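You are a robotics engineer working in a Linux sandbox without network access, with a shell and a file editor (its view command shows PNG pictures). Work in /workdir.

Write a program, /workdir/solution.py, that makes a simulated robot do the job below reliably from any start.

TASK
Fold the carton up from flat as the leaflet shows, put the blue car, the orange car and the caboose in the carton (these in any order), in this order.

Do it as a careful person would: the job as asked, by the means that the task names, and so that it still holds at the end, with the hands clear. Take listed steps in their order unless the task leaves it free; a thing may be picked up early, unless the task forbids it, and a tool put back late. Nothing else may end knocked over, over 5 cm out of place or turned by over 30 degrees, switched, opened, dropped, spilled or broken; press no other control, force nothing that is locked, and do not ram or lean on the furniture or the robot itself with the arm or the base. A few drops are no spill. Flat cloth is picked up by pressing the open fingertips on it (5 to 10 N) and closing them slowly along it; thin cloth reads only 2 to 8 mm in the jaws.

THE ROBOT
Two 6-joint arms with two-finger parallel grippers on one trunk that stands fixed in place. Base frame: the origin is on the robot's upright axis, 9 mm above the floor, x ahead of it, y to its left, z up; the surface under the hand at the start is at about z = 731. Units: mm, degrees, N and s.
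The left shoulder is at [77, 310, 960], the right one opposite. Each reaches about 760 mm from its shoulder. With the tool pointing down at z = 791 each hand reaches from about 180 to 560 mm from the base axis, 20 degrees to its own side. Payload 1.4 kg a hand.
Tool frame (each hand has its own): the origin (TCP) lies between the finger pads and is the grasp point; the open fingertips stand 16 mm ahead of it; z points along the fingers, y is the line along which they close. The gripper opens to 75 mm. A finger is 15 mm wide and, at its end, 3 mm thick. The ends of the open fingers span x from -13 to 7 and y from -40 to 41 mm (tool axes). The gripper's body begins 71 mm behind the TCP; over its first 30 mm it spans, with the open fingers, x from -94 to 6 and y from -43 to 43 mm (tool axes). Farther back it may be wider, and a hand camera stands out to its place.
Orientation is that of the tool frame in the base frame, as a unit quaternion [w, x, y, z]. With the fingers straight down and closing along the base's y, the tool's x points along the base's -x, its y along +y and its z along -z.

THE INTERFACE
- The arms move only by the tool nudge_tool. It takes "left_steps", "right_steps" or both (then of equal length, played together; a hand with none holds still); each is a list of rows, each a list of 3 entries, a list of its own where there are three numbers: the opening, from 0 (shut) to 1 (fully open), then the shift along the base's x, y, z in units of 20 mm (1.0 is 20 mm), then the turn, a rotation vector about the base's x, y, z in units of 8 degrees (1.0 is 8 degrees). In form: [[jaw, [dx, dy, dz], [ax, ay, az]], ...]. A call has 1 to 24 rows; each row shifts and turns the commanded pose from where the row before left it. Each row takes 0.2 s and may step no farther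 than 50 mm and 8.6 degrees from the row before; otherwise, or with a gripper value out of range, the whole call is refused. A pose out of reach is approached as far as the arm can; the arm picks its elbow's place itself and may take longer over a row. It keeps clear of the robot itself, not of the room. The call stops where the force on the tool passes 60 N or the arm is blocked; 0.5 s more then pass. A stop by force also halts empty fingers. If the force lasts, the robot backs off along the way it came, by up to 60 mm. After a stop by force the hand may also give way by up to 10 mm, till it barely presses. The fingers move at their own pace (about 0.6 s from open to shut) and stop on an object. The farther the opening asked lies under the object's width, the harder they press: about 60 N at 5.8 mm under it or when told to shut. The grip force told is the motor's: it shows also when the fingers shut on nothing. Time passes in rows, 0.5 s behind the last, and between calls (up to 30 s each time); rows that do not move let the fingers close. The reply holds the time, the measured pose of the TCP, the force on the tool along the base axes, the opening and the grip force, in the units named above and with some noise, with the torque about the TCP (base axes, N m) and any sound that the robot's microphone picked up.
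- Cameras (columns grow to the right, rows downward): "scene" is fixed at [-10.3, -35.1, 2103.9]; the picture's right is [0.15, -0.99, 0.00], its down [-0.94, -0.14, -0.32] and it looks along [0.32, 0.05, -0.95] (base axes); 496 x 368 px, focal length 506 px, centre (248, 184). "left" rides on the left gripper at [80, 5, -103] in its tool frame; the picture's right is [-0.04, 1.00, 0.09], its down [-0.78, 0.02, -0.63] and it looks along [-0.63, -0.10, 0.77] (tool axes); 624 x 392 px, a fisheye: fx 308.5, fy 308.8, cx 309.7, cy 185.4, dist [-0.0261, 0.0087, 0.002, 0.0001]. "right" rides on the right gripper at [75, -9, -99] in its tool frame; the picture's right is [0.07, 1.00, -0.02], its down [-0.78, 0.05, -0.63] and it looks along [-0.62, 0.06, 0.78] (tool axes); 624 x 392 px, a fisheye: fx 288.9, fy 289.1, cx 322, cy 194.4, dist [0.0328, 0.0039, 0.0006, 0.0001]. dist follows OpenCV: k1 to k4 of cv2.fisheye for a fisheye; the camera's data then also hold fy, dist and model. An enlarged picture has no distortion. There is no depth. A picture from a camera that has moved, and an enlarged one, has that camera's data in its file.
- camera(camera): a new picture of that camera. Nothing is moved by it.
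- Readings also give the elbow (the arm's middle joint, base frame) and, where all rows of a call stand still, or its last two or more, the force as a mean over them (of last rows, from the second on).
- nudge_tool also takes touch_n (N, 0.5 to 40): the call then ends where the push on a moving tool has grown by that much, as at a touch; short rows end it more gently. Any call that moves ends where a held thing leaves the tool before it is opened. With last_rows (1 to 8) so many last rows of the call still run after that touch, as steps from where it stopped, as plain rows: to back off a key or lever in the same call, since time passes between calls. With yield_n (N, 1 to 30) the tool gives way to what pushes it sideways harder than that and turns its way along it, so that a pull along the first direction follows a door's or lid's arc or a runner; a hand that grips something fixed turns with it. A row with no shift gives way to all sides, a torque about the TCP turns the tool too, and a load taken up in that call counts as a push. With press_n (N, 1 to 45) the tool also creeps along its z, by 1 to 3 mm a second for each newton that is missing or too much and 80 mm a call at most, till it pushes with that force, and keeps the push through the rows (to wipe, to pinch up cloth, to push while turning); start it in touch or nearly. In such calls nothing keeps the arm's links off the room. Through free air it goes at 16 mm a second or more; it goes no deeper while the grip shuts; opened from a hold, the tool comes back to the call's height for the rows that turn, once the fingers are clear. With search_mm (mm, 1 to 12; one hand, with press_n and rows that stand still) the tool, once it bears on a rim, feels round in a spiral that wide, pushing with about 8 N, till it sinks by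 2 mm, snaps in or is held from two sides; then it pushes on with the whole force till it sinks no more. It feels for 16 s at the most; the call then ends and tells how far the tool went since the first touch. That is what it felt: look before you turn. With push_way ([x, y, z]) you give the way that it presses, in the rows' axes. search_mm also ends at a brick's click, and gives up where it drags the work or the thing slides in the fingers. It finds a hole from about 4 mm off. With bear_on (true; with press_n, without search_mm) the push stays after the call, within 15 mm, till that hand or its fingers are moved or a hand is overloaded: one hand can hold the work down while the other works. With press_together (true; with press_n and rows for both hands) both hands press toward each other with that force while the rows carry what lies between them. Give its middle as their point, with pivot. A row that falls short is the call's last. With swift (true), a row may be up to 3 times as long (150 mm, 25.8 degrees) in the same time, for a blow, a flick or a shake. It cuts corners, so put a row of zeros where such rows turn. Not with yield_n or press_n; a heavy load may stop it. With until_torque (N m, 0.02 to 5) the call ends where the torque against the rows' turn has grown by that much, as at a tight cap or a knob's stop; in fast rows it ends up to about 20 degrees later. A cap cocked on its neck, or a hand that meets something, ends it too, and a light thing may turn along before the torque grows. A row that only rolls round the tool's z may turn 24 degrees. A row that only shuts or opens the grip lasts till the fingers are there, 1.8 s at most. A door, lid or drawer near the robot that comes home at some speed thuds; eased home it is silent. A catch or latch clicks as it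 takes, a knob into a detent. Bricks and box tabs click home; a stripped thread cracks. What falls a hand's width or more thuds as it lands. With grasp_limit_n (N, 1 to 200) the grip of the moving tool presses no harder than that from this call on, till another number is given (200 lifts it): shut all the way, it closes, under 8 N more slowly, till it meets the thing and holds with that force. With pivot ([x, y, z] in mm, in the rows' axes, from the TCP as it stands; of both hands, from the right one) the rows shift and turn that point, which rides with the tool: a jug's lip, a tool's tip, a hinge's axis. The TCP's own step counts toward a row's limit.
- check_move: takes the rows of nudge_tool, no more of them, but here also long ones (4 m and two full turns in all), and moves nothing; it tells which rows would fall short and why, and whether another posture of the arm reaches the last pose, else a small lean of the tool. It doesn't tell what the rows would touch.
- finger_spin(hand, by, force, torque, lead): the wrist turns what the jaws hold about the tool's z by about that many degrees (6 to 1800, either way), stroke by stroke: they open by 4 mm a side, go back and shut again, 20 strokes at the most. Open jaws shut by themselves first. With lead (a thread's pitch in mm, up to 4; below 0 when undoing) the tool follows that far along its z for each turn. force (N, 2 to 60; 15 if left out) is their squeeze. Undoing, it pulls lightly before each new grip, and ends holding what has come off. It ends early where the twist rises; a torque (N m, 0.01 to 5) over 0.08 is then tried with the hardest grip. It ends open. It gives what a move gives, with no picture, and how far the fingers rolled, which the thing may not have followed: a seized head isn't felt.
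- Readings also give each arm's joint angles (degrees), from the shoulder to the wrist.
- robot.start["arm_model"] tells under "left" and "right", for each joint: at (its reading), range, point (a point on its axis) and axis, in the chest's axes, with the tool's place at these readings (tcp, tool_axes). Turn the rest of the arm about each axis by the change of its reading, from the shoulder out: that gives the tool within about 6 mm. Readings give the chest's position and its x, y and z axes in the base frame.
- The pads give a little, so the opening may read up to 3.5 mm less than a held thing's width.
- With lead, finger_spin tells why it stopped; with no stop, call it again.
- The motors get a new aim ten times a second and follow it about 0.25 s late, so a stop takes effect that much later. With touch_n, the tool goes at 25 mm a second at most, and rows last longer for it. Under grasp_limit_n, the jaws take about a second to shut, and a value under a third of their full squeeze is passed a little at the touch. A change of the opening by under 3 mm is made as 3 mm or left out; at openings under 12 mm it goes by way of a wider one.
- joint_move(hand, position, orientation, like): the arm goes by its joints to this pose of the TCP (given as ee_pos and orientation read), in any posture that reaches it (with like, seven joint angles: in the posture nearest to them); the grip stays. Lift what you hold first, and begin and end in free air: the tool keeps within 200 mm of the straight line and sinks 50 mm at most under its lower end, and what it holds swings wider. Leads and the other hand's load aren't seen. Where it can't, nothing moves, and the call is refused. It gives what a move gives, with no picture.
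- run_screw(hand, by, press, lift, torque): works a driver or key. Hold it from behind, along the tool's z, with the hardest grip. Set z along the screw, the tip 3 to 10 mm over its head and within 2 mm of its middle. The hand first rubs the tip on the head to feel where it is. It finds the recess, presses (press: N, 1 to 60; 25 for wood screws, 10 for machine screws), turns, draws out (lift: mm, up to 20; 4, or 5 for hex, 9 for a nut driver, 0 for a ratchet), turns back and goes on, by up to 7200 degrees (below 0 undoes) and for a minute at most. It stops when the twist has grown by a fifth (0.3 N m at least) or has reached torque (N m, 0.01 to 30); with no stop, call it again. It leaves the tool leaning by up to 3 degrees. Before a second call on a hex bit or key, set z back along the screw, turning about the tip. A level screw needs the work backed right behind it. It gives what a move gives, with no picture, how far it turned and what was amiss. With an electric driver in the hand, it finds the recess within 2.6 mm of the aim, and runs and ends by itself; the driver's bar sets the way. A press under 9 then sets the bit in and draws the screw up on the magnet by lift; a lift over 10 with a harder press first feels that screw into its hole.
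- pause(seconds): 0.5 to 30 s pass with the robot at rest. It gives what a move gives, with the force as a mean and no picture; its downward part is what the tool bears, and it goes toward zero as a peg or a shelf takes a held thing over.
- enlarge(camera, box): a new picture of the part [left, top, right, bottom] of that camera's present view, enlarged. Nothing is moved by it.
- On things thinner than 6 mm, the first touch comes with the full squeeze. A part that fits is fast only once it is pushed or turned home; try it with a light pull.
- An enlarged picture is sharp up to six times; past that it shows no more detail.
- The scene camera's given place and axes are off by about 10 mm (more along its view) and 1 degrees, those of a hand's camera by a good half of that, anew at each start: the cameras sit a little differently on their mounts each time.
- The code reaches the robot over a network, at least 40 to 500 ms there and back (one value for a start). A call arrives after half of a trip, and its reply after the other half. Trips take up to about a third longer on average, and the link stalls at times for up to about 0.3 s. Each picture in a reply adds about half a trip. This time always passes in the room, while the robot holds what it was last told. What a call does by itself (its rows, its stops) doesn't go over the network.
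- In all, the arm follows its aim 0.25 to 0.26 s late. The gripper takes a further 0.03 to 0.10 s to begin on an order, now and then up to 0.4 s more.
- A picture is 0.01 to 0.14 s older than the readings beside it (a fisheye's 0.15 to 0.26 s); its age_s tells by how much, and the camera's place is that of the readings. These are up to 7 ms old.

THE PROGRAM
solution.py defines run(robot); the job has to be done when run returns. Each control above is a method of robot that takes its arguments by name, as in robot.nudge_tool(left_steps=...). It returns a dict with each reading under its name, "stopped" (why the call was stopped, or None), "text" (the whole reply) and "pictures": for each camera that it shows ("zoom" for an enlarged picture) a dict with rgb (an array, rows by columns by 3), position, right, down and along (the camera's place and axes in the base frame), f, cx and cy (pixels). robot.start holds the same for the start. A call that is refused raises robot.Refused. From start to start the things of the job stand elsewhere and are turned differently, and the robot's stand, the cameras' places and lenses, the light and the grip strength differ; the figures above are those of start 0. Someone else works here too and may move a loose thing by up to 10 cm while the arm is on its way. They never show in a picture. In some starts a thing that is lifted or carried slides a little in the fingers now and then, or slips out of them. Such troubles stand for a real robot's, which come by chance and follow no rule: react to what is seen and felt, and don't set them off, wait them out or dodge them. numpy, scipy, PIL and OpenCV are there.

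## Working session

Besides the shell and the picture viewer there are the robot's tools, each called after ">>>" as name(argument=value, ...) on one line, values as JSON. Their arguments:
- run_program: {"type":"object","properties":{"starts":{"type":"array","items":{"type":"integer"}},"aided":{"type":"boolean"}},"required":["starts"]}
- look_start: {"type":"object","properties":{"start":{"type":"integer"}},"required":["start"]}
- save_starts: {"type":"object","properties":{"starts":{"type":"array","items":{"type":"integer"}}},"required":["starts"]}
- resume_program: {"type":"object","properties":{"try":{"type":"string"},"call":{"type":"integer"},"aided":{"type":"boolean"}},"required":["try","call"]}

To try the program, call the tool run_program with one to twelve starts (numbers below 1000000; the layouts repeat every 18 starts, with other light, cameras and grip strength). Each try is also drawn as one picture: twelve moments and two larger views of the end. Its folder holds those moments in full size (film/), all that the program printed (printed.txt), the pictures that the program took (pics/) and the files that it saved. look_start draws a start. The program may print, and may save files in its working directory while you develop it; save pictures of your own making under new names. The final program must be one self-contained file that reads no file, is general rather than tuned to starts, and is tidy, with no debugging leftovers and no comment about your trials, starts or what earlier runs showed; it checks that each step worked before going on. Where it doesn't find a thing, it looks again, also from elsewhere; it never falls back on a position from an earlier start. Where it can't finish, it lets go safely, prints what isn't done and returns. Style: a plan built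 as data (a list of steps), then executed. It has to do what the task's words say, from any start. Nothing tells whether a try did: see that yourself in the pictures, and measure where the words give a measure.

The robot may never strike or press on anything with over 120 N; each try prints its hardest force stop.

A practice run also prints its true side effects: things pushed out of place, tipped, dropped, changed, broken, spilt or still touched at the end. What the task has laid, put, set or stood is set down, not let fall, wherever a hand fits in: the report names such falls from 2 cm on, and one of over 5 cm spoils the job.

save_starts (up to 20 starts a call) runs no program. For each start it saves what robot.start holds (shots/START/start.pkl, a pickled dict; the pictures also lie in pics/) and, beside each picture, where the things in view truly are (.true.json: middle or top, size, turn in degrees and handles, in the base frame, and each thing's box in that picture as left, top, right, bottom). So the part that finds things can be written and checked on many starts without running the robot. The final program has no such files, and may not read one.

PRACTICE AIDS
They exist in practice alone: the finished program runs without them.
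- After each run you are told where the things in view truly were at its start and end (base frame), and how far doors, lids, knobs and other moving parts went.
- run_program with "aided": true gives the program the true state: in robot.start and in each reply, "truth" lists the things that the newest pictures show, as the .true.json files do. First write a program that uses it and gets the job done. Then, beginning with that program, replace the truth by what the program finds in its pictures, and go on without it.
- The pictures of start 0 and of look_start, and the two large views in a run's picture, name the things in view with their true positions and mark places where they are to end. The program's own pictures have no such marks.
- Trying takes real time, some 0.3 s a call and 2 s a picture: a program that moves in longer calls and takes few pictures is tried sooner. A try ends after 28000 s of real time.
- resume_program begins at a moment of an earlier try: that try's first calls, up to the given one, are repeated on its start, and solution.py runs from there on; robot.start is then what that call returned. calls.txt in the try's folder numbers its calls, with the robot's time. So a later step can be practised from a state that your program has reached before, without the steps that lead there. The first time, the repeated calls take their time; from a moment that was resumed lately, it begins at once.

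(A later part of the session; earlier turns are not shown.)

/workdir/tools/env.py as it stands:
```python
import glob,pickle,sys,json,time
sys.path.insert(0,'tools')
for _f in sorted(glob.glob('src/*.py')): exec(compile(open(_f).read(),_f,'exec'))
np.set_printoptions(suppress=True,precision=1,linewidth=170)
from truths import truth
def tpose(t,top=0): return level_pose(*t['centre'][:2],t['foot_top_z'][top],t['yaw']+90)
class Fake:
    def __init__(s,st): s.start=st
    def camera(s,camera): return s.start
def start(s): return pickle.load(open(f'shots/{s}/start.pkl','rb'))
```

```bash
cd /workdir && cat src/60_eyes.py dev/dbg.py dev/t1.py tmp/a.py
```

```text
# ---------------------------------------------------------------- looking

TABLE_MIDDLE = level_pose(400, 50, 750, 0)
FINGERTIPS = vec((6.8, 39.8, 15.7), (6.8, -39.8, 15.7))
# A camera's pose in the frame of the flat blank, as fitted to one of its pictures.
Sighting = namedtuple("Sighting", "view pose covariance")


def sight_blank(view, guess, span, yaws):
    image = 0.4 * (view.paleness(0.7) - greenness(view))
    carton, _ = match_outline([view], [image], guess, blank_shape(), span, yaws, 5)
    reaches = (4, 3, 2) if view.bulge is None and view.focal[0] < 800 else (14, 10, 6, 3, 2)
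    pose, covariance, share = fit_camera(view, *blank_outline(), np.linalg.inv(carton) @ view.pose, reaches)
    return Sighting(view, pose, covariance) if share > (0.5 if view.bulge is None else 0.75) else None


class Eyes:
    """Finds the things, and learns from the flat blank how far each arm's readings are off."""

    def __init__(self, rig, space, mover):
        self.rig, self.space, self.mover = rig, space, mover
        self.random = np.random.default_rng(0)
        self.lenses = {hand: rig.hand_view(hand) for hand in rig.hands}
        self.scene = rig.scene_view()
        self.views = []

    def viewpoints(self, hand, targets, distances=(220, 340), aside=-np.inf):
        """Poses, at least so far to the hand's own side, from which its camera sees much of the target points."""
        lens, options = self.lenses[hand], []
        for _ in range(500 if aside < 0 else 2500):
            yaw, ahead, left, distance, right, up = self.random.uniform(
                (-100, -25, -25, distances[0], -0.6, -0.1), (100, 35, 25, distances[1], 0.6, 0.5))
            pose = pose_of(np.zeros(3), downward(yaw, ahead, left))
            pose[:3, 3] = targets.mean(0) - carry(pose @ lens.mount, distance * unit(vec(right, -up, 1)))
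            camera = pose @ lens.mount
            if pose[2, 3] < self.space.board[2, 3] + 70 or hand.side * (pose[1, 3] - targets[:, 1].mean()) < aside:
                continue
            lines = np.linspace(targets, camera[:3, 3], 8)
            free = (box_distance(lines, *BEAM) > -10).all(0)
            share = (lens.shows(lens.project(targets, camera)) & free).mean()
            steepness = unit(camera[:3, 3] - targets.mean(0))[2]
            options.append(Option(100 * (1 - share) + 60 * (1 - steepness), hand, [Way(pose, FULL_JAW)], share))
        return self.space.rank(options, self.space.standing(), enough=50)

    def look_from(self, option):
        self.mover.travel(option.hand, option.ways)
        self.rig.move(option.hand, *option.ways * 2)
        return self.rig.hand_view(option.hand)

    def find_board(self, views):
        plain = carry(self.space.carton, np.array(list(product(range(-100, 101, 20), range(-140, 141, 20), [CARD]))))
        for view in views:
            view.take_white(plain)
        mat, images = vec((1, 1), (-1, 1), (-1, -1), (1, -1)) * (BOARD_HALF - 5), list(map(greenness, views))
        rough, _ = match_outline(views, images, self.space.carton, mat, 110, np.arange(-30, 31, 1.5), 5)
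        self.space.board, _ = match_outline(views, images, rough, mat, 30, np.arange(-2, 2.1, 0.4), 2.5)

    def calibrate(self, sightings):
        """Fits the blank's place and both arms' errors to the sightings of each hand."""
        tips = {}
        for hand, own in sightings.items():
            if len(own) > 1:
                views = [sighting.view for sighting in own]
                tips[hand] = find_fingertips(views, views[0].project(FINGERTIPS, views[0].mount))

        def misses(values):
            to_blank, result = np.linalg.inv(level_pose(*values[:4])), []
            for hand, errors in zip(self.rig.hands, np.split(values[4:], 2)):
                result.append((errors - Hand.USUAL_ERRORS) / Hand.ERROR_SPREAD)
                for view, pose, covariance in sightings[hand]:
                    spread = np.linalg.cholesky(covariance + np.diag([0.6] * 3 + [0.15] * 3)**2)
                    result.append(np.linalg.solve(spread, change_between(pose, to_blank @ hand.camera_pose(view, errors))))
                if tips.get(hand) is not None:
                    seen = view.project(FINGERTIPS, nudged(view.mount, errors[Hand.MOUNT]))
                    result.append(2 * (seen - tips[hand]).ravel())
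            return np.concatenate(result)

        place = np.r_[self.space.carton[:3, 3], yaw_of(self.space.carton)]
        values = least_squares(misses, np.r_[place, self.rig.left.errors, self.rig.right.errors]).x
        self.space.carton = level_pose(*values[:4])
        self.rig.left.errors, self.rig.right.errors = np.split(values[4:], 2)

    def survey(self):
        sightings = {hand: [] for hand in self.rig.hands}
        scene = sight_blank(self.scene, TABLE_MIDDLE, 230, np.arange(-48, 49, 3))
        for hand, view in self.lenses.items():
            sightings[hand] += filter(None, [sight_blank(view, TABLE_MIDDLE, 230, np.arange(-48, 49, 3))])

        def update():
            self.calibrate(sightings)
            every = [s for own in sightings.values() for s in own] + [scene] * (scene is not None)
            for sighting in every:
                sighting.view.pose = self.space.carton @ sighting.pose
            self.views = [sighting.view for sighting in every]
            self.find_board(self.views)

        update()
        for hand in self.rig.hands:
            options = self.viewpoints(hand, carry(self.space.carton, blank_outline()[0][::6]))[:60]
            postures = hand.solve([option.ways[0] for option in options])[0]
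            visited = [self.lenses[hand].joints]
            while len(sightings[hand]) < 6 and len(visited) < 10:
                novelty = cdist(postures, visited, w=(3, 3, 3, 2, 2, 0.5)).min(1)
                pick = np.argmax(60 * novelty - [option.cost for option in options])
                visited.append(postures[pick])
                view = self.look_from(options[pick])
                sightings[hand] += filter(None, [sight_blank(view, self.space.carton, 130, np.arange(-21, 22, 3))])
        update()
        if scene:
            self.rig.scene_correction = self.scene.pose @ np.linalg.inv(self.scene.told)
        if close := sight_blank(self.step_back()[-1], self.space.carton, 50, np.arange(-3, 4, 1.5)):
            self.rig.scene_correction = self.space.carton @ close.pose @ np.linalg.inv(close.view.told)
            self.scene.pose = self.rig.scene_correction @ self.scene.told
        print('scene', bool(scene), bool(close))

    def scene_close_up(self, points):
        pixels = self.scene.project(points)
        return self.rig.scene_view(np.clip([pixels.min(0) - 25, pixels.max(0) + 25], 0, self.scene.size).ravel().tolist())

    def step_back(self):
        """Each hand goes to its own side of the carton; gives what the three cameras then see."""
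        space = self.space
        targets = carry(space.carton, rim_points(space.folds, space.folds)[::4])
        for hand in self.rig.hands:
            options = self.viewpoints(hand, targets, (270, 360), 140)[:40]
            moves = norm(hand.solve([option.ways[0] for option in options])[0] - hand.joints)
            self.mover.travel(hand, options[np.argmin(8 * moves + list(map(cost_of, options)))].ways)
        self.rig.move(hand, hand.goal, hand.goal)
        return [*map(self.rig.hand_view, self.rig.hands), self.scene_close_up(targets)]


import pickle,time,zlib
np.set_printoptions(suppress=True,precision=1,linewidth=200)
class Spy:
    def __init__(s,r): s.r=r; s.start=r.start; s.Refused=r.Refused; s.T={}; s.n=0; s.note(r.start); s.seen=set(); s.pics=[]; s.t=0
    def note(s,r):
        for t in r.get('truth',[]): s.T[t['name']]=t
        s.t=r.get('time_s',0) or getattr(s,'t',0)
    def __getattr__(s,k):
        def f(**kw):
            r=getattr(s.r,k)(**kw); s.note(r); s.n+=1
            if k=='nudge_tool':
                for l in r['text'].split('\n'):
                    if not l.startswith(('time_s','stops so far','left_','right_','chest','left joints allow','right joints allow','hardest')): print('  !',s.n,l[:170])
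            if k in('camera','enlarge') and 'space' in G:
                rig,space=G['rig'],G['space']
                pickle.dump(dict(n=s.n,cam=kw['camera'],pic=list(r['pictures'].values())[0],T=s.T,shift=G['shift'],hands=[(h.errors,h.reading,h.width,h.jaw) for h in rig.hands],
                    carton=space.carton,board=space.board,folds={tuple(k):v for k,v in space.folds.items()},tag=G.get('tag'),scene=rig.scene_correction),open('view_%03d.pkl'%s.n,'wb'))
            return r
        return f
G={}
def tpose(t,top=0): return level_pose(*t['centre'][:2],t['foot_top_z'][top],t['yaw']+90)
def tfolds(T=None):
    T=T or G['spy'].T; g=lambda n:T.get('carton '+n,{}).get('now',0); S={1:'left ',-1:'right '}; F={-1:'front ',1:'back '}
    f={p:g(F[p.x]+'wall') for p in WALLS}; f.update({p:g(S[p.y]+F[p.x]+'ear') for p in EARS}); f.update({p:g(S[p.y]+'outer wall') for p in OUTERS})
    f.update({p:g(S[p.y]+'wall top')+g(S[p.y]+'inner wall') for p in INNERS}); return f
def angles():
    T=G['spy'].T; c=T.get('carton')
    now={''.join(w[0] for w in n.split()[1:]):round(t['now']) for n,t in sorted(T.items()) if n.startswith('carton') and 'now' in t}
    if c: now['c']=(*map(int,c['centre']),int(c['yaw']))
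    ang=' '.join('%s=%s'%(k,v) for k,v in now.items() if v!=G.get('now',{}).get(k,0)); G['now']=now
    return ang
_P=print
def print(*a): open('log.txt','a').write(' '.join(map(str,a))+'\n')
def DBG(tag,hand,frame,inner,goal=None):
    R=frame[:3,:3].T@hand.pose[:3,:3]
    p=within(frame,carry(hand.pose,pad(R,hand.width,inner)))
    if goal is not None: p=frame[:3,:3].T@(hand.pose[:3,3]-goal.pose[:3,3])
    if 'hook' in G and tag[0]=='w': G['hook']()
    print(G['spy'].n,tag,hand.name[0],p,'w%.0f g%.0f'%(hand.width,hand.squeeze),'F',(frame[:3,:3].T@hand.force).round().astype(int),'H%.0f'%G['rig'].other(hand).force[2],angles())
def SPLIT(w,n=0): k=G.get('split',99) if not n or G.get('split',99)==99 else n; return [(a,min(len(w),a+k)) for a in range(0,len(w),k)]
def zoom(rig,P,mm=150):
    v=G['scene']; u=v.project(P); h=mm*v.focal[0]/norm(P-v.pose[:3,3])
    rig.robot.enlarge(camera='scene',box=[max(0,u[0]-h*1.35),max(0,u[1]-h),min(496,u[0]+h*1.35),min(368,u[1]+h)])
def tcars(space):
    T=G['spy'].T; d=G['shift']
    for n in('blue car','orange car','caboose'):
        if n in T: space.cars[n]=Car(d@level_pose(*T[n]['centre'],T[n]['yaw']),vec(*T[n]['size']))
def tcarton(space):
    p=G['shift']@tpose(G['spy'].T['carton']); p[2,3]=space.carton[2,3]; space.carton=p
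def save(rig,space,eyes):
    pickle.dump(dict(n=G['spy'].n,T=G['spy'].T,hands=[(h.errors,h.command,h.jaw) for h in rig.hands],carton=space.carton,board=space.board,folds={tuple(k):v for k,v in space.folds.items()},shift=G['shift'],scene=rig.scene_correction),open('state_%d.pkl'%G['spy'].n,'wb'))
def boot(robot,state=None):
    G['spy']=spy=Spy(robot); rig=Rig(spy); space=Space(TABLE_MIDDLE,TABLE_MIDDLE); mover=Mover(rig,space); eyes=Eyes(rig,space,mover); G['scene']=eyes.scene
    if state:
        s=pickle.loads(state); spy.T={**s['T'],**spy.T}; spy.n+=s['n']; space.carton,space.board,G['shift']=s['carton'],s['board'],s['shift']; space.folds={Panel(*k):v for k,v in s['folds'].items()}
        rig.scene_correction=s.get('scene',np.eye(4))
        for h,v in zip(rig.hands,s['hands']): h.errors,h.command,h.jaw=v
    else:
        eyes.survey(); d=change_between(tpose(spy.T['carton']),space.carton); G['shift']=space.carton@np.linalg.inv(tpose(spy.T['carton']))
        print('carton',d,'board',change_between(tpose(spy.T['stock box kit board'],1),space.board)-d)
    G['rig'],G['space']=rig,space
    tcars(space); save(rig,space,eyes)
    return rig,space,mover,eyes,Folder(rig,space,mover,eyes)
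def hzoom(rig,eyes,hand,P,h=60):
    v=eyes.lenses[hand]; u=v.project(P,hand.pose@nudged(v.mount,hand.errors[Hand.MOUNT])); u=np.clip(u,h,v.size-h)
    rig.robot.enlarge(camera=hand.name,box=[u[0]-h,u[1]-h,u[0]+h,u[1]+h])
def _confirm(self,hand):
    self.rig.hand_view(hand); tcarton(self.space)
Eyes.confirm_carton=_confirm
def fold_all(f,space,look):
    m=f.moves
    for items,plan,act,least,split,extra in((WALLS,m.wall_raisings,f.raise_wall,50,16,3),(EARS,m.ear_sweeps,f.tuck_ear,72,12,3),(OUTERS,m.side_sweeps,f.raise_side,17,7,1),(INNERS,m.rolls,f.roll_side,170,8,0)):
        G['split']=split
        for k in range(len(items)+extra+1):
            todo=[p for p in items if space.folds[p]<least]
            if not todo: break
            if k-(len(items)-len(todo))>extra: return
            e,p=min((m.effort(plan,p),p) for p in todo); print('==',*p,'%.0f'%e)
            try:
                if e>EASY and (h:=m.better_place(plan,p,e)):
                    f.shift_carton(h); print('MOVED',space.carton[:2,3].round(),round(yaw_of(space.carton)),'%.0f'%h.cost); look()
                act(p)
            except NoRoom: print('NOROOM'); return
            except Trouble as e: print('TROUBLE',e)
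            look()
        else: return
    return True
def run(robot):
    rig,space,mover,eyes,f=boot(robot,globals().get("STATE"))
    def look():
        G['tag']='look'
        eyes.step_back(); tcarton(space); space.folds.update(tfolds()); tcars(space); save(rig,space,eyes); G['tag']=None
        print(G['spy'].n,'t%.0f'%G['spy'].t,'LOOK',[round(v) for v in space.folds.values()],angles())
    fold_all(f,space,look)
exec(open('tools/dry.py').read())
src=open('dev/t1.py').read(); exec(src[src.index('def fold_all'):src.index('def run(')]); G={}
_print=print; LOG=[]
def print(*a,**k): LOG.append(' '.join(map(str,a)).replace('== ','').replace('wall ','w').replace('ear ','e').replace('outer 0 ','o').replace('inner 0 ','i'))
for a in sys.argv[1:]:
    s,*d=map(int,a.split(',')); rig,space,mover,f=dry(s); t=time.time(); LOG.clear()
    if d: space.carton=space.board@level_pose(d[0],d[1],0,d[2])
    c=space.carton; ok=fold_all(f,space,lambda:0)
    _print(a,c[:2,3].round(),round(yaw_of(c)),'OK' if ok else 'FAIL','|'.join(LOG),'%.0fs'%(time.time()-t),flush=True)
```

```bash
cd /workdir && sed -n 1,270p src/70_folding.py
```

```text
# ---------------------------------------------------------------- folding

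HOLD_FORCE = 40.0
CARD_GRIP = 30.0
FLAT, LIFTED = 7.0, 18.0
PINCH_SPAN = 68.0
EASY = 26.0


def pad(rotation, jaw, inner):
    """The lowest point of the pad that lies towards (inner = 1) or away from (-1) the frame's +x."""
    return TIP + vec(-5.5 * np.tanh(8 * rotation[2, 0]), inner * np.sign(rotation[0, 1]) * jaw / 2, 0)


def across_crease(yaw, lean, tilt=0.0):
    """Jaws closing along the frame's x, leaning along the crease, the hand tilted inwards over it."""
    return turn(Y, tilt) @ turn(X, lean) @ downward(yaw)


def ray(angle):
    """Along a panel that has been folded this far, in the frame that faces it."""
    return vec(-cos(angle), 0, sin(angle))


def with_ears(wall):
    return [wall] + [ear for ear in EARS if ear.x == wall.x]


def side_flap(panel):
    return [Panel("outer", 0, panel.y), Panel("inner", 0, panel.y)]


def whole_side(panel):
    return side_flap(panel) + [ear for ear in EARS if ear.y == panel.y]


def flap_edge(y, upright, roll):
    """The side flap's free edge, with the outer wall so far up and the inner wall so far rolled."""
    return (vec(-SIDE_HINGE, y, CARD / 2) + WALL_HEIGHT * ray(upright) + (INNER_HINGE - TOP_HINGE) * ray(upright + roll / 2)
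            + (SIDE_EDGE - INNER_HINGE) * ray(upright + roll) - CARD / 2 * ray(upright + roll + 90))


def on_flap(frame, y, rotation, shape, jaw, inner, depth):
    """A fingertip pushing the side flap on, so far below the flap's edge."""
    heading, steepest = sum(shape), np.degrees(np.arctan2(-rotation[2, 2], rotation[0, 2]))
    push = np.interp(heading, (0, 40, 90, 160, 225, 245), (0.5, 1.5, 2.2, 3.2, 3.2, 0))
    force = push * ray(np.interp(heading, (0, 90, 160, 225, 270), (90, 180, 230, 285, 360)))
    force -= np.interp(heading, (20, 60), (3, 0)) * ray(shape[0] + shape[1] / 2)
    at = pad(rotation, jaw + np.interp(heading, (90, 180), (10, 0)) * (inner > 0), inner)
    return way(frame, flap_edge(y, *shape) - depth * ray(max(heading, steepest)), rotation, jaw, at, force)


def on_wall(frame, y, rotation, angle, effort):
    """The outer pad carrying a wall round its crease; at first it lifts the edge by friction."""
    steepest = np.degrees(np.arctan2(-rotation[2, 2], rotation[0, 2]))
    jaw, depth = np.interp(angle, (30, 90), (FULL_JAW, 34)), np.interp(angle, (35, 75), (11, 14))
    point = vec(-WALL_HINGE - CARD / 2 * sin(angle), y, CARD / 2) + WALL_HEIGHT * ray(angle) - depth * ray(max(angle, steepest))
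    bend = np.interp(angle, (20, 45, 90, 150), (0, 3.5, 6.5, 9))
    force = bend * ray(angle + 90) - np.interp(angle, (20, 60), (5, 1)) * ray(angle)
    return way(frame, point, rotation, jaw, pad(rotation, jaw, -1), effort * force)


def splinted(frame, y, yaw, lean, upright, heading, jaw, push):
    """The jaws round the side flap down to just past its top crease, so that only this crease can bend."""
    rotation = across_crease(yaw, lean, heading - 90)
    point = vec(-SIDE_HINGE, y, CARD / 2) + (WALL_HEIGHT - 5) * ray(upright)
    return way(frame, point, rotation, jaw, pad(rotation, 0, 1), push * ray(upright + 90))


def run_up(frame, first, gap):
    """Comes down outside an edge, so as to meet it from the side."""
    outside = shifted(first, -gap * frame[:3, 0])
    return [shifted(outside, 35 * Z - 8 * frame[:3, 0]), outside]


def awkwardness(carton):
    """Grows as the carton lies farther from square in front of the robot."""
    return abs(carton[0, 3] - 395) / 8 + abs(carton[1, 3]) / 16 + abs(yaw_of(carton)) / 3


class Moves:
    """Works out the ways in which the hands could bend each crease, best first."""

    def __init__(self, rig, space):
        self.rig, self.space = rig, space

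    def stances(self, places, tilts):
        """Hands, places along a crease and turns of the tool to choose from."""
        return product(self.rig.hands, places, (90, -90), range(-40, 41, 10), tilts)

    def pinches(self, wall):
        """The open fingers stand astride a flat wall, from its edge to past its crease, and tilt."""
        space, options = self.space, []
        frame = space.carton @ facing(wall)
        for hand, y, yaw, lean, angle in self.stances(range(-90, 91, 30), (32, 36)):
            rotation = across_crease(yaw, lean, -2.5 if space.folds[wall] < FLAT else 0.5)
            pin, point = pad(rotation, FULL_JAW, 1), vec(PINCH_SPAN - WALL_EDGE, y, CARD)
            landed = way(frame, point, rotation, FULL_JAW, pin)
            tilted = way(frame, point, turn(Y, angle) @ rotation, FULL_JAW, pin, -HOLD_FORCE * Z)
            rim = BOARD_HALF[0] - abs(within(space.board, carry(frame, vec(-WALL_EDGE, y, 0)))[0])
            cost = abs(lean) / 2 + abs(y) / 15 + np.interp(rim, (-25, -8, 8, 18), (15, 60, 60, 0)) + 36 - angle
            options.append(Option(cost, hand, [shifted(landed, 30 * Z), landed, tilted], angle))
        return [best(space.rank(options, space.standing(with_ears(wall))))]

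    def wall_sweeps(self, wall):
        """A pad takes the lifted edge and sweeps the wall far past upright, since it springs back."""
        space, options = self.space, []
        frame, start = space.carton @ facing(wall), max(14, space.folds[wall] - 12)
        stages = [(angle, 1) for angle in np.r_[start, np.linspace(start, 152, 13), 152]] + [(125, 0), (95, 0), (60, 0)]
        for hand, y, yaw, lean, tilt in self.stances((-90, -60, -30, 0, 30, 60, 90), (-20, -10, 0)):
            ways = [on_wall(frame, y, across_crease(yaw, lean, np.interp(angle, (40, 90), (tilt, tilt / 2))), angle, effort)
                    for angle, effort in stages]
            ways = run_up(frame, ways[0], 12) + ways + [shifted(ways[-1], 35 * Z)]
            options.append(Option(abs(lean) / 2 + (tilt + 20) / 2 + abs(y) / 20, hand, ways))
        moving = [rim_points(with_ears(wall), {**space.folds, wall: angle}) for angle in range(105, 151, 15)]
        return self.with_pin(space.rank(options, space.standing(with_ears(wall))), moving)

    def wall_raisings(self, wall):
        sweep = self.wall_sweeps(wall)
        return sweep if self.space.folds[wall] >= LIFTED else [max(*self.pinches(wall), sweep[0], key=cost_of)]

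    def ear_sweeps(self, ear, farthest=158):
        """The shut fingers sweep an ear in and on, so that it springs back to nearly square."""
        space, wall, options = self.space, Panel("wall", ear.x, 0), []
        start, leaning, touch = space.folds[ear], min(space.folds[wall], 70), vec(ear.x * 118, ear.y * 153, CARD / 2)
        angles = np.r_[max(start - 25, -3), np.linspace(start, farthest, 11), 115, 80, 50]
        stages = [{ear: angle, wall: np.interp(angle, (100, farthest), (leaning, 54))} for angle in angles]
        plates = [space.carton @ panel_pose(ear, folds) for folds in stages]
        pushes = [0] + [crease_torque(angle, start, 56) / 46 + 0.5 for angle in angles[1:-3]] + [0] * 3
        ridges = np.vstack([along(tip, root, 2) for tip, root in FINGER_RIDGES])
        ridges = np.vstack([ridges, ridges * (1, -1, 1)]) - TIP
        for yaw, ahead, left in product(range(-120, 121, 30), (-20, -10, 0, 12, 24, 36), (-24, -12, 0, 12, 24)):
            rotation = space.carton[:3, :3] @ downward(yaw, ahead, left)
            ways, overhang = [], []
            for plate, push in zip(plates, pushes):
                local = plate[:3, :3].T @ rotation
                finger = ridges @ local.T
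                lead = finger[finger[:, 0] * ear.x < 20, 2].max()
                ways.append(way(plate, touch - (lead + CARD / 2) * Z, local, 0, force=push * Z))
                overhang.append(lead)
            ways[0] = shifted(ways[0], 18 * cos(angles[0]) * ear.x * space.carton[:3, 0])
            lifts = [max(0, 9 - within(space.carton, carry(w.pose, TIP))[2]) for w in ways]
            ways = [w._replace(pose=shifted(w, lift * Z).pose) for w, lift in zip(ways, lifts)]
            ways = [shifted(ways[0], 45 * Z), *ways, shifted(ways[-1], 35 * Z)]
            cost = np.hypot(ahead, left) / 3 + max(overhang[4:]) / 2 + overhang[-4]
            options += [Option(cost, hand, ways) for hand in self.rig.hands]
        moving = [rim_points([ear], folds) for folds in stages[-8:-3:2]]
        return self.with_pin(space.rank(options, space.standing([ear]), enough=8), moving)

    def side_sweeps(self, outer):
        """A pad takes the side flap's lifted edge and raises the flap as a whole.

        The jaws then break the top crease, which would otherwise stay stiff and keep the tabs
        out of their slots, and stand the outer wall upright.
        """
        space, flap, options = self.space, side_flap(outer), []
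        frame, roll = space.carton @ facing(outer), np.clip(space.folds[flap[1]], 0, 60)
        below = np.clip(flap_edge(0, 9, roll)[2] - 6, 0, 62)
        for hand, y, yaw, lean, tilt in self.stances((-10, 0, 10), (-30, -20)):
            rotation, ways = across_crease(yaw, lean, tilt), []
            for angle in np.r_[9, np.linspace(9, 62, 9)]:
                jaw, depth = [np.interp(angle, (25, 62), ends) for ends in ((FULL_JAW, 40), (below, 62))]
                ways.append(on_flap(frame, y, rotation, (angle, roll), jaw, -1, depth))
            ways += [splinted(frame, y, yaw, lean, *stage) for stage in (
                (76, 70, 14, 1), *[(70, 70, 0, 0)] * 5, (58, 80, 0, -4), (45, 90, 0, -7), (30, 100, 0, -7),
                *[(15, 106, 0, -8)] * 2, (45, 100, 0, 0), (75, 98, 0, 3), (91, 96, 0, 4),
                (70, 85, 0, 1), (48, 78, 0, 0), (48, 78, 30, 0))]
            ways = run_up(frame, ways[0], 16) + ways + [shifted(ways[-1], -80 * ways[-1].pose[:3, 2])]
            options.append(Option(abs(lean) + (tilt + 30) / 2 + abs(y) / 6, hand, ways))
        moving = [rim_points(flap, dict(zip(flap, (92, 5))))]
        return self.team(space.rank(options, space.standing(whole_side(outer))), lambda hand: self.clamps(hand, WALLS, moving))

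    def rolls(self, inner):
        """One finger rolls the inner wall over and down, and the other backs the outer wall.

        The ear of a wall that leans out would prop the inner wall up, so the other hand holds
        one wall upright till the inner wall lies over its ear, and then the other wall.
        """
        space, flap, options = self.space, side_flap(inner), []
        frame, crease = space.carton @ facing(inner), vec(-SIDE_HINGE, 0, CARD / 2)
        for hand, y, yaw, lean, tilt in self.stances((-25, 0, 25), (-20, -10)):
            rotation = across_crease(yaw, lean, tilt)
            over = [way(frame, crease + y * Y + 52 * ray(angle) + 4.5 * ray(angle - 90), rotation, 14,
                        pad(rotation, 14, 1), push * ray(angle + 90)) for angle, push in ((18, 0), (28, 4), (38, 5), (50, 4))]
            outside = shifted(over[0], -75 * frame[:3, 0] + 10 * Z)
            over = [shifted(outside, 45 * Z), outside, *over]
            over += [on_flap(frame, y, rotation, shape, jaw, 1, depth) for *shape, jaw, depth in (
                (62, 46, 14, 58), (76, 51, 14, 44), (90, 55, 14, 33), (90, 57, 40, 33), (90, 59, 62, 33), (90, 63, 62, 33))]
            down = []
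            for roll in np.linspace(70, 145, 8):
                reach, slant = np.interp(roll, (70, 145), (26, 44)), np.interp(roll, (120, 145), (tilt, -8))
                jaw = (10 + reach * sin(roll)) / cos(slant) + np.interp(roll, (70, 95), (16, 2))
                down.append(on_flap(frame, y, across_crease(yaw, lean, slant), (90, roll), jaw, 1, 58 - reach))
            for jaw, slant, z in ((35, 0, 23), (34, 5, 13), (30, 5, 13), (24, 3, 14), (18, 1, 15), (13, 1, 16), (7, 1, 16)):
                rotation, behind = across_crease(yaw, lean, slant), SIDE_HINGE + 0.5 + 45 * sin(slant)
                down += [way(frame, vec(-behind, y, z), rotation, jaw, pad(rotation, jaw, -1))] * 3
            options.append(Option(abs(lean) / 2 + (tilt + 20) / 2 + abs(y) / 5, hand, over + down, len(over)))
        moving = [rim_points(flap, dict(zip(flap, (95, roll)))) for roll in range(40, 160, 20)]
        ranked = space.rank(options, space.standing(whole_side(inner)), enough=8)
        if min(space.folds[wall] for wall in WALLS) > 80:
            return self.with_pin(ranked, moving)
        return self.team(ranked, *[lambda hand, wall=wall: self.clamps(hand, [wall], moving) for wall in WALLS])

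    def in_the_way(self, moving, without=()):
        return np.vstack([self.space.standing(without)] + [carry(self.space.carton, points) for points in moving])

    def pins(self, hand, moving):
        """The shut fingers press the floor down, clear of the card that is to move."""
        options = []
        for x, y, yaw, ahead, left in product(
                (-40, -15, 15, 40), (-25, 0, 25, 50, 75), (-60, -30, 0, 30, 60), (-10, 0, 12, 24, 36), (0, 12, 24, 36)):
            rotation = downward(yaw, ahead, -hand.side * left)
            pressed = way(self.space.carton, vec(x, hand.side * y, CARD), rotation, 0, force=-HOLD_FORCE * Z)
            options.append(Option(np.hypot(ahead, left) / 2 + np.hypot(x, y) / 10 + abs(yaw) / 30, hand, [pressed]))
        return [option._replace(ways=[shifted(option.ways[0], rise * Z) for rise in (12, 0)] + option.ways)
                for option in self.space.rank(options, self.in_the_way(moving), enough=10)]

    def clamps(self, hand, walls, moving=()):
        """The fingers close round one of the walls, which sets it upright, and press the floor down at its foot."""
        ranked = []
        for wall in walls:
            frame, start, options = self.space.carton @ facing(wall), min(self.space.folds[wall], UPRIGHT), []
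            stages = [(30 * cos(start), z, 68) for z in (80, 11)]
            stages += [(36 * cos(angle), 11 + 50 * (sin(angle) - sin(start)), 5 + 56 * cos(angle))
                       for angle in np.linspace(start, 90, 4)] + [(0, 12, 5), (0, CARD, 5)]
            for y, yaw, lean in product(range(-75, 76, 15), (90, -90), range(-40, 41, 10)):
                rotation = across_crease(yaw, lean)
                ways = [way(frame, vec(-WALL_HINGE - out, y, z), rotation, jaw, pad(rotation, 0, 1)) for out, z, jaw in stages]
                options.append(Option(abs(lean) / 2 + abs(y) / 20, hand, ways + [pushing(ways[-1], TIP, -22 * Z)], wall))
            ranked += self.space.rank(options, self.in_the_way(moving, [wall] + OUTERS + INNERS), enough=10)
        return ranked

    def haul(self, place, grips):
        """The best of the grips on a wall that can take the carton to the place."""
        options = []
        for grip in grips:
            held = np.linalg.inv(self.space.carton) @ shifted(grip.ways[-3], 5 * Z).pose
            path = [Way(pose @ held, 0) for pose in poses_between(self.space.carton, place, 5)]
            free = path[-1]._replace(jaw=grip.ways[0].jaw)
            options.append(Option(grip.cost, grip.hand, path + [free, shifted(free, 65 * Z)], grip))
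        return best(self.space.rank(options))

    def places(self):
        """Places on the board to which the carton can slide past the cars, those that suit both arms first."""
        space, options = self.space, []
        rim, corners = rim_points(space.folds, space.folds), flat_corners(FLOOR)
        rim = np.vstack([rim, carry(np.eye(4), vec(*product((-40, 0, 40), (-225, 225), [CARD])))])

        def room(pose):
            gaps = [box_distance(within(car.pose, carry(pose, rim)), -car.size / 2, car.size / 2) for car in space.cars.values()]
            return np.min(gaps, initial=60)

        least = min(room(space.carton) - 2, 12)
        for x, y, yaw in product(range(-60, 61, 15), range(-140, 141, 20), range(-24, 25, 6)):
            pose = level_pose(*carry(space.board, vec(x, y, 0))[:2], space.carton[2, 3], yaw)
            on_board = np.abs(within(space.board, carry(pose, corners))[:, 0]).max() < BOARD_HALF[0]
            if on_board and within(space.board, carry(pose, rim))[:, 0].max() < 180 and room(pose) > least:
                if min(map(room, poses_between(space.carton, pose, 5))) > least:
                    options.append(Option(awkwardness(pose) + (60 - room(pose)) / 8, None, None, pose))
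        return sorted(options, key=cost_of)

    def effort(self, plan, panel):
        try:
            return plan(panel)[0].cost
        except NoRoom:
            return np.inf

    def better_place(self, plan, panel, effort):
        """The haul to a place where the panel is clearly easier to fold, or None."""
```

```bash
cd /workdir && sed -n 270,500p src/70_folding.py
```

```text
        """The haul to a place where the panel is clearly easier to fold, or None."""
        space, here, hauls = self.space, self.space.carton, []
        walls = [wall for wall in WALLS if space.folds[wall] > 45]
        grips = sorted((grip for hand in self.rig.hands for grip in self.clamps(hand, walls)), key=cost_of)[:80]
        places = self.places() if grips else []
        for _ in range(16):
            if not places or (hauls and best(hauls).cost < EASY - 8):
                break
            place = places[0].choice
            places = [other for other in places if norm(change_between(place, other.choice) * (1, 1, 0, 0, 0, 3)) > 30]
            try:
                haul = self.haul(place, grips)
            except NoRoom:
                continue
            space.carton = place
            hauls.append(haul._replace(cost=self.effort(plan, panel) + awkwardness(place) - awkwardness(here)))
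            space.carton = here
        return best(hauls) if hauls and best(hauls).cost < effort - 8 else None

    def with_pin(self, options, moving):
        return self.team(options, lambda hand: self.pins(hand, moving))

    def team(self, options, *kinds):
        """The best of the options that leaves the other hand room for a hold of each kind, and those holds."""
        holds, teams = {}, []
        for work in options[:60]:
            if teams and work.cost > best(teams).cost - 5 * len(kinds):
                break
            if work.hand not in holds:
                holds[work.hand] = [kind(self.rig.other(work.hand)) for kind in kinds]
            chosen = [partner(work, own) for own in holds[work.hand]]
            if all(chosen):
                teams.append(Option(work.cost + sum(map(cost_of, chosen)), None, None, (work, *chosen)))
        return best(teams).choice


def partner(work, holds):
    """The hold that best keeps out of the working arm's way and keeps the carton from spinning."""
    if not holds:
        return None
    places, forces = np.array([(w.pose[:3, 3], w.wrench[:3]) for w in work.ways]).swapaxes(0, 1)
    levers = places - np.array([hold.ways[-1].pose[None, :3, 3] for hold in holds])
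    costs = np.abs(np.cross(levers, forces)[..., 2]).max(1) / 50 + list(map(cost_of, holds))
    balls, fitting = swept(work.hand, work.ways[::2]), []
    for batch in np.array_split(np.argsort(costs), len(holds) // 30 + 1):
        if fitting and best(fitting).cost < costs[batch[0]]:
            break
        held = swept(holds[0].hand, [holds[k].ways[end] for k in batch for end in (0, -1)])
        gaps = ball_gaps(held, balls).reshape(len(batch), -1).min(1)
        fitting += [holds[k]._replace(cost=costs[k] + max(0, 12 - gap)) for k, gap in zip(batch, gaps) if gap > 0]
    return min(fitting, key=cost_of, default=None)


class Folder:
    """Bends the carton's creases."""

    def __init__(self, rig, space, mover, eyes):
        self.rig, self.space, self.mover, self.eyes = rig, space, mover, eyes
        self.moves = Moves(rig, space)

    def arrive(self, option, planned, other_stays=False):
        """Goes to an option's first waypoint, and moves the option to where that hand then sees the carton."""
        def updated():
            correction = self.space.carton @ np.linalg.inv(planned)
            return [w._replace(pose=correction @ w.pose) for w in option.ways]

        self.mover.travel(option.hand, updated(), other_stays)
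        self.eyes.confirm_carton(option.hand)
        self.rig.settle(option.hand, updated()[0])
        return option._replace(ways=updated())

    def bear_down(self, hand, force, at=TIP):
        """Presses from where the fingers have come to rest, till they sink no further; gives that place of rest."""
        for _ in range(5):
            rest, height = hand.here, hand.reading[2, 3]
            self.rig.move(hand, pushing(rest, at, -force * Z), step=8)
            if height - hand.reading[2, 3] < 0.4 * (height - hand.command[2, 3]):
                break
        return rest

    def prise(self, wall):
        """One fingertip pins the floor while the other squeezes the wall's edge, and the hand tilts."""
        rig, flat = self.rig, self.space.folds[wall] < FLAT
        _, hand, (_, landed, tilted), angle = self.arrive(*self.moves.pinches(wall), self.space.carton)
        frame, shut = self.space.carton @ facing(wall), PINCH_SPAN - 21

        def pressing(waypoint, hook_force, shove):
            rotation = frame[:3, :3].T @ waypoint.pose[:3, :3]
            pinned = pushing(waypoint._replace(jaw=shut), pad(rotation, PINCH_SPAN, 1), shove * frame[:3, 0] - HOLD_FORCE * Z)
            return pushing(pinned, pad(rotation, PINCH_SPAN, -1), hook_force * Z)

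        rig.move(hand, landed, step=6)
        bearing = TIP if flat else pad(frame[:3, :3].T @ landed.pose[:3, :3], FULL_JAW, 1)
        self.bear_down(hand, 22, bearing)
        astride = shifted(hand.here, 3 * frame[:3, 0])
        closing = [pressing(astride, hook_force * flat, 4) for hook_force in (-5, -5, -4, -3, -2, -2)]
        rig.move(hand, closing[0]._replace(jaw=FULL_JAW), *closing[1:], grasp_limit_n=10)
        DBG('close', hand, frame, -1)
        rotation = frame[:3, :3].T @ hand.pose[:3, :3]
        pin = pad(rotation, hand.width + 3, 1)
        pivot = within(frame, carry(hand.pose, pin))
        rig.move(hand, *[pressing(way(frame, pivot, turn(Y, tilt) @ rotation, shut, pin), 3, 10 * sin(tilt))
                         for tilt in np.r_[1, np.linspace(3, angle, 7)]])
        DBG('tilt', hand, frame, -1)
        if shut + 2 < hand.width < FULL_JAW - 3:
            self.space.folds[wall] = sprung_back(self.space.folds[wall] + angle - 2)
        free = shifted(tilted, 7 * Z)
        rig.move(hand, free._replace(jaw=shut), free, free, shifted(free, 30 * Z), grasp_limit_n=10)
        DBG('rel', hand, frame, -1)

    def take_hold(self, hold):
        """Lands the holding hand and presses; gives the hold as it was taken."""
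        hand, force = hold.hand, -hold.ways[-1].wrench[2]
        self.rig.move(hand, *hold.ways[1:-1], pushing(hold.ways[-2], TIP, -10 * Z), step=10, grasp_limit_n=CARD_GRIP)
        rest = self.bear_down(hand, force)
        DBG('hold', hand, self.space.carton, 0, hold.ways[-1])
        if hold.choice:
            self.space.folds[hold.choice] = UPRIGHT
        return hold._replace(ways=hold.ways[:-1] + [rest, pushing(rest, TIP, -force * Z)])

    def let_go(self, hold):
        loose = shifted(hold.ways[-3], 8 * Z)
        self.rig.move(hold.hand, hold.ways[-2], loose, loose._replace(jaw=hold.ways[0].jaw), hold.ways[0], step=20)

    def against(self, hold, worker, ways, squeeze=CARD_GRIP):
        """Plays the worker's waypoints while the holder pushes the other way."""
        counter = [pushing(hold.ways[-1], TIP, -0.7 * w.wrench[:3] * (1, 1, 0)) for w in ways]
        for a, b in SPLIT(ways):
            self.rig.play({worker: ways[a:b], hold.hand: counter[a:b]}, step=9, grasp_limit_n=squeeze)
            DBG('w%d' % b, worker, self.space.carton, 0, ways[b - 1])

    def take_places(self, work, hold):
        """One hand takes its hold, and the other comes to the start of its work."""
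        planned = self.space.carton
        hold = self.take_hold(self.arrive(hold, planned))
        return self.arrive(work, planned, other_stays=True), hold

    def sweep(self, work, hold):
        work, hold = self.take_places(work, hold)
        self.against(hold, work.hand, work.ways)
        self.let_go(hold)

    def shift_carton(self, haul):
        """Takes the carton by a wall and slides it to another place on the board."""
        rig, hand, planned = self.rig, haul.hand, self.space.carton
        grip = self.arrive(haul.choice, planned)
        rig.move(hand, *grip.ways[1:-2], *[grip.ways[-3]._replace(jaw=0)] * 4, step=10, grasp_limit_n=CARD_GRIP)
        DBG('grip', hand, self.space.carton, 0, grip.ways[-3])
        *path, free, clear = haul.ways
        rig.move(hand, *path, *[shifted(path[-1], -5 * Z)] * 2, step=10, swing=3)
        self.space.carton = path[-1].pose @ np.linalg.inv(path[0].pose) @ planned
        DBG('haul', hand, self.space.carton, 0, path[-1])
        rig.move(hand, *[shifted(free, 20 * grip.choice.x * self.space.carton[:3, 0])] * 3, clear, step=20)

    def raise_wall(self, wall):
        for _ in range(3):
            if self.space.folds[wall] >= LIFTED:
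                self.sweep(*self.moves.wall_sweeps(wall))
                self.space.folds[wall] = sprung_back(140)
                return
            self.prise(wall)

    def tuck_ear(self, ear):
        self.sweep(*self.moves.ear_sweeps(ear))
        self.space.folds[ear] = sprung_back(150)

    def raise_side(self, outer):
        """The holding hand tips the carton up for a moment, so that a fingertip gets under the flat flap."""
        rig, (work, hold) = self.rig, self.take_places(*self.moves.side_sweeps(outer))
        gripped = hold.ways[-3]._replace(jaw=0)
        if self.space.folds[outer] < 15:
            rig.move(hold.hand, *[gripped] * 4, shifted(gripped, 42 * Z), step=10, grasp_limit_n=CARD_GRIP)
        DBG('hoist', hold.hand, self.space.carton, 0)
        rig.move(work.hand, *work.ways[1:3], step=9)
        DBG('under', work.hand, self.space.carton, 0, work.ways[2])
        rig.move(hold.hand, gripped, hold.ways[-1], step=10)
        DBG('down', hold.hand, self.space.carton, 0)
        self.against(hold, work.hand, work.ways[3:])
        self.let_go(hold)
        self.space.folds.update(zip(side_flap(outer), (sprung_back(105), 25)))

    def roll_side(self, inner):
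        planned = self.space.carton
        work, hold, *further = self.moves.rolls(inner)
        work, hold = self.take_places(work, hold)
        self.against(hold, work.hand, work.ways[:work.choice])
        self.space.folds.update(zip(whole_side(inner), (90, 62, 90, 90)))
        for second in further:
            self.let_go(hold)
            hold = self.take_hold(self.arrive(second, planned, other_stays=True))
        self.against(hold, work.hand, work.ways[work.choice:], squeeze=50)
        locked = self.seat_tabs(work.hand, work.ways[-1], self.space.carton @ facing(inner))
        self.let_go(hold)
        self.space.folds.update(zip(side_flap(inner), (90, 180) if locked else (50, 105)))

    def seat_tabs(self, hand, closed, frame):
        """The pads wipe down the doubled wall till its tabs click, and the fingertips then press it home."""
        rig, clicks = self.rig, self.rig.clicks

        def astride(rise, jaw, inward=-0.5):
            return shifted(closed, rise * Z + inward * frame[:3, 0])._replace(jaw=jaw)

        rise = 0
        for squeeze in (20, 24, 28, 32):
            rig.move(hand, *[astride(rise, 15)] * 2, astride(22, 15), *[astride(22, 0)] * 3, step=10, grasp_limit_n=squeeze)
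            DBG('grip', hand, self.space.carton, 0)
            rig.move(hand, pushing(astride(7, 0), TIP, -min(1.4 * hand.squeeze, 42) * Z), step=4)
            DBG('seat', hand, self.space.carton, 0)
            rise = hand.pose[2, 3] - closed.pose[2, 3] + 5
            rig.move(hand, *[astride(rise, 0)] * 2, step=15)
            if rig.clicks > clicks:
                break
        rig.move(hand, *[astride(rise, 22)] * 2, astride(62, 22), step=25, grasp_limit_n=CARD_GRIP)
        if rig.clicks > clicks:
            on_top = astride(48, 0, 1)
            rig.move(hand, *[astride(62, 0, 1)] * 3, on_top, pushing(on_top, TIP, -8 * Z), pushing(on_top, TIP, -28 * Z), step=5)
            DBG('top', hand, self.space.carton, 0)
            rig.move(hand, on_top, astride(75, 0), step=10)
        DBG('off', hand, self.space.carton, 0)
        return rig.clicks > clicks
```

```bash
cd /workdir && cat tools/dry.py && grep -rn "check_move" dev tmp/*.py tools | head -5 && grep -h -m3 "would\|fall short" runs/*/printed.txt runs/*/log.txt | cut -c1-260 | sort | uniq -c | sort -rn | head -8; ls runs | tail -8
```

```text
# planner without the simulator: hands go exactly where they are told
import glob
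exec(open('tools/env.py').read())
def DBG(*a): pass
def SPLIT(w,n=0): return [(0,len(w))]
def _play(self,paths,*a,**k):
    for h,w in paths.items():
        h.joints=h.solve([w[-1]])[0][0]; h.reading=h.command=forward(h.joints,h.side)[0]; h.jaw=w[-1].jaw; h.width=max(h.jaw,h.jaw+15 if h.jaw==47 else 0)
    self.clicks+=2*(k.get('grasp_limit_n')==20)
Rig.play=_play
class NoEyes:
    def confirm_carton(s,h): pass
def dry(s,state=None):
    rig=Rig(Fake(start(s))); T=truth(s); space=Space(tpose(T['carton']),tpose(T['stock box kit board'],1))
    for n in('blue car','orange car','caboose'):
        if n in T: space.cars[n]=Car(level_pose(*T[n]['centre'],T[n]['yaw']),vec(*T[n]['size']))
    if state:
        st=pickle.load(open(state,'rb')); space.folds={Panel(*k):v for k,v in st['folds'].items()}
    mover=Mover(rig,space)
    return rig,space,mover,Folder(rig,space,mover,NoEyes())
dev/e12.py:18:        r=robot.check_move(**{h+'_steps':rows(h,[(p,R),(p1,R)],1.),g+'_steps':rows(g,[pk,pk],1.)})
dev/e12.py:24:        r=robot.check_move(**{h+'_steps':rows(h,[(p,R),(p,R),(p1,R)],1.),g+'_steps':rows(g,[(A([300,-s*350,950.]),D),pk,pk],0.)})
dev/e11.py:17:            r=robot.check_move(**{h+'_steps':rows})
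dev/t2.py:18:            r=robot.check_move(**{h.name+'_steps':rows(h,[p,p,p1],h.jaw/75),g.name+'_steps':rows(g,[pose_of(vec(300,-s*350,950.),downward()),pk,pk],g.jaw/75)})
dev/t2.py:21:    print(robot.check_move(left_steps=[[1,[0,0,0],[0,0,0]]]),time.time()-t)
      1 {'stopped': None, 'text': 'right hand would fall short: row 3 (row 3: the arm would meet the other arm; short by 161.0 mm and 0.0 degrees; no clear posture reaches the last pose from here; it does with the tool turned by [7.0, -10.0, 9.0] degrees about the bas
      1 {'stopped': None, 'text': 'left hand would fall short: row 3 (row 3: the arm would meet the other arm; short by 239.0 mm and 0.0 degrees; no clear posture reaches the last pose from here)', 'left hand would fall short': 'row 3 (row 3: the arm would meet the ot
      1 {'stopped': None, 'text': 'left hand would fall short: row 3 (row 3: the arm would meet the other arm; short by 149.0 mm and 0.0 degrees; another posture of the arm reaches the last pose)', 'left hand would fall short': 'row 3 (row 3: the arm would meet the ot
      1 {'stopped': None, 'text': 'left hand would fall short: row 1 (row 1: joint 4 at its end (1 is at the shoulder); short by 377.0 mm and 0.0 degrees; no clear posture reaches the last pose from here)', 'left hand would fall short': 'row 1 (row 1: joint 4 at its e
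      1 left hand would fall short: row 2 (row 2: the arm would meet the robot's body; short by 158.0 mm and 0.0 degrees; no clear posture reaches the last pose from here)
      1 left hand would fall short: row 2 (row 2: the arm would meet the robot's body; short by 152.0 mm and 0.0 degrees; no clear posture reaches the last pose from here)
      1 left hand would fall short: row 2 (row 2: the arm would meet the robot's body; short by 103.0 mm and 0.0 degrees; no clear posture reaches the last pose from here)
      1   ! right hand out of reach, approached as far as the arm can: row 10 (row 10: the arm would meet the other arm; short by 10.0 mm and 4.0 degrees)
054_start0
055_start0
056_start10
056_start15
056_start8
057_start10
057_start2
057_start8
```

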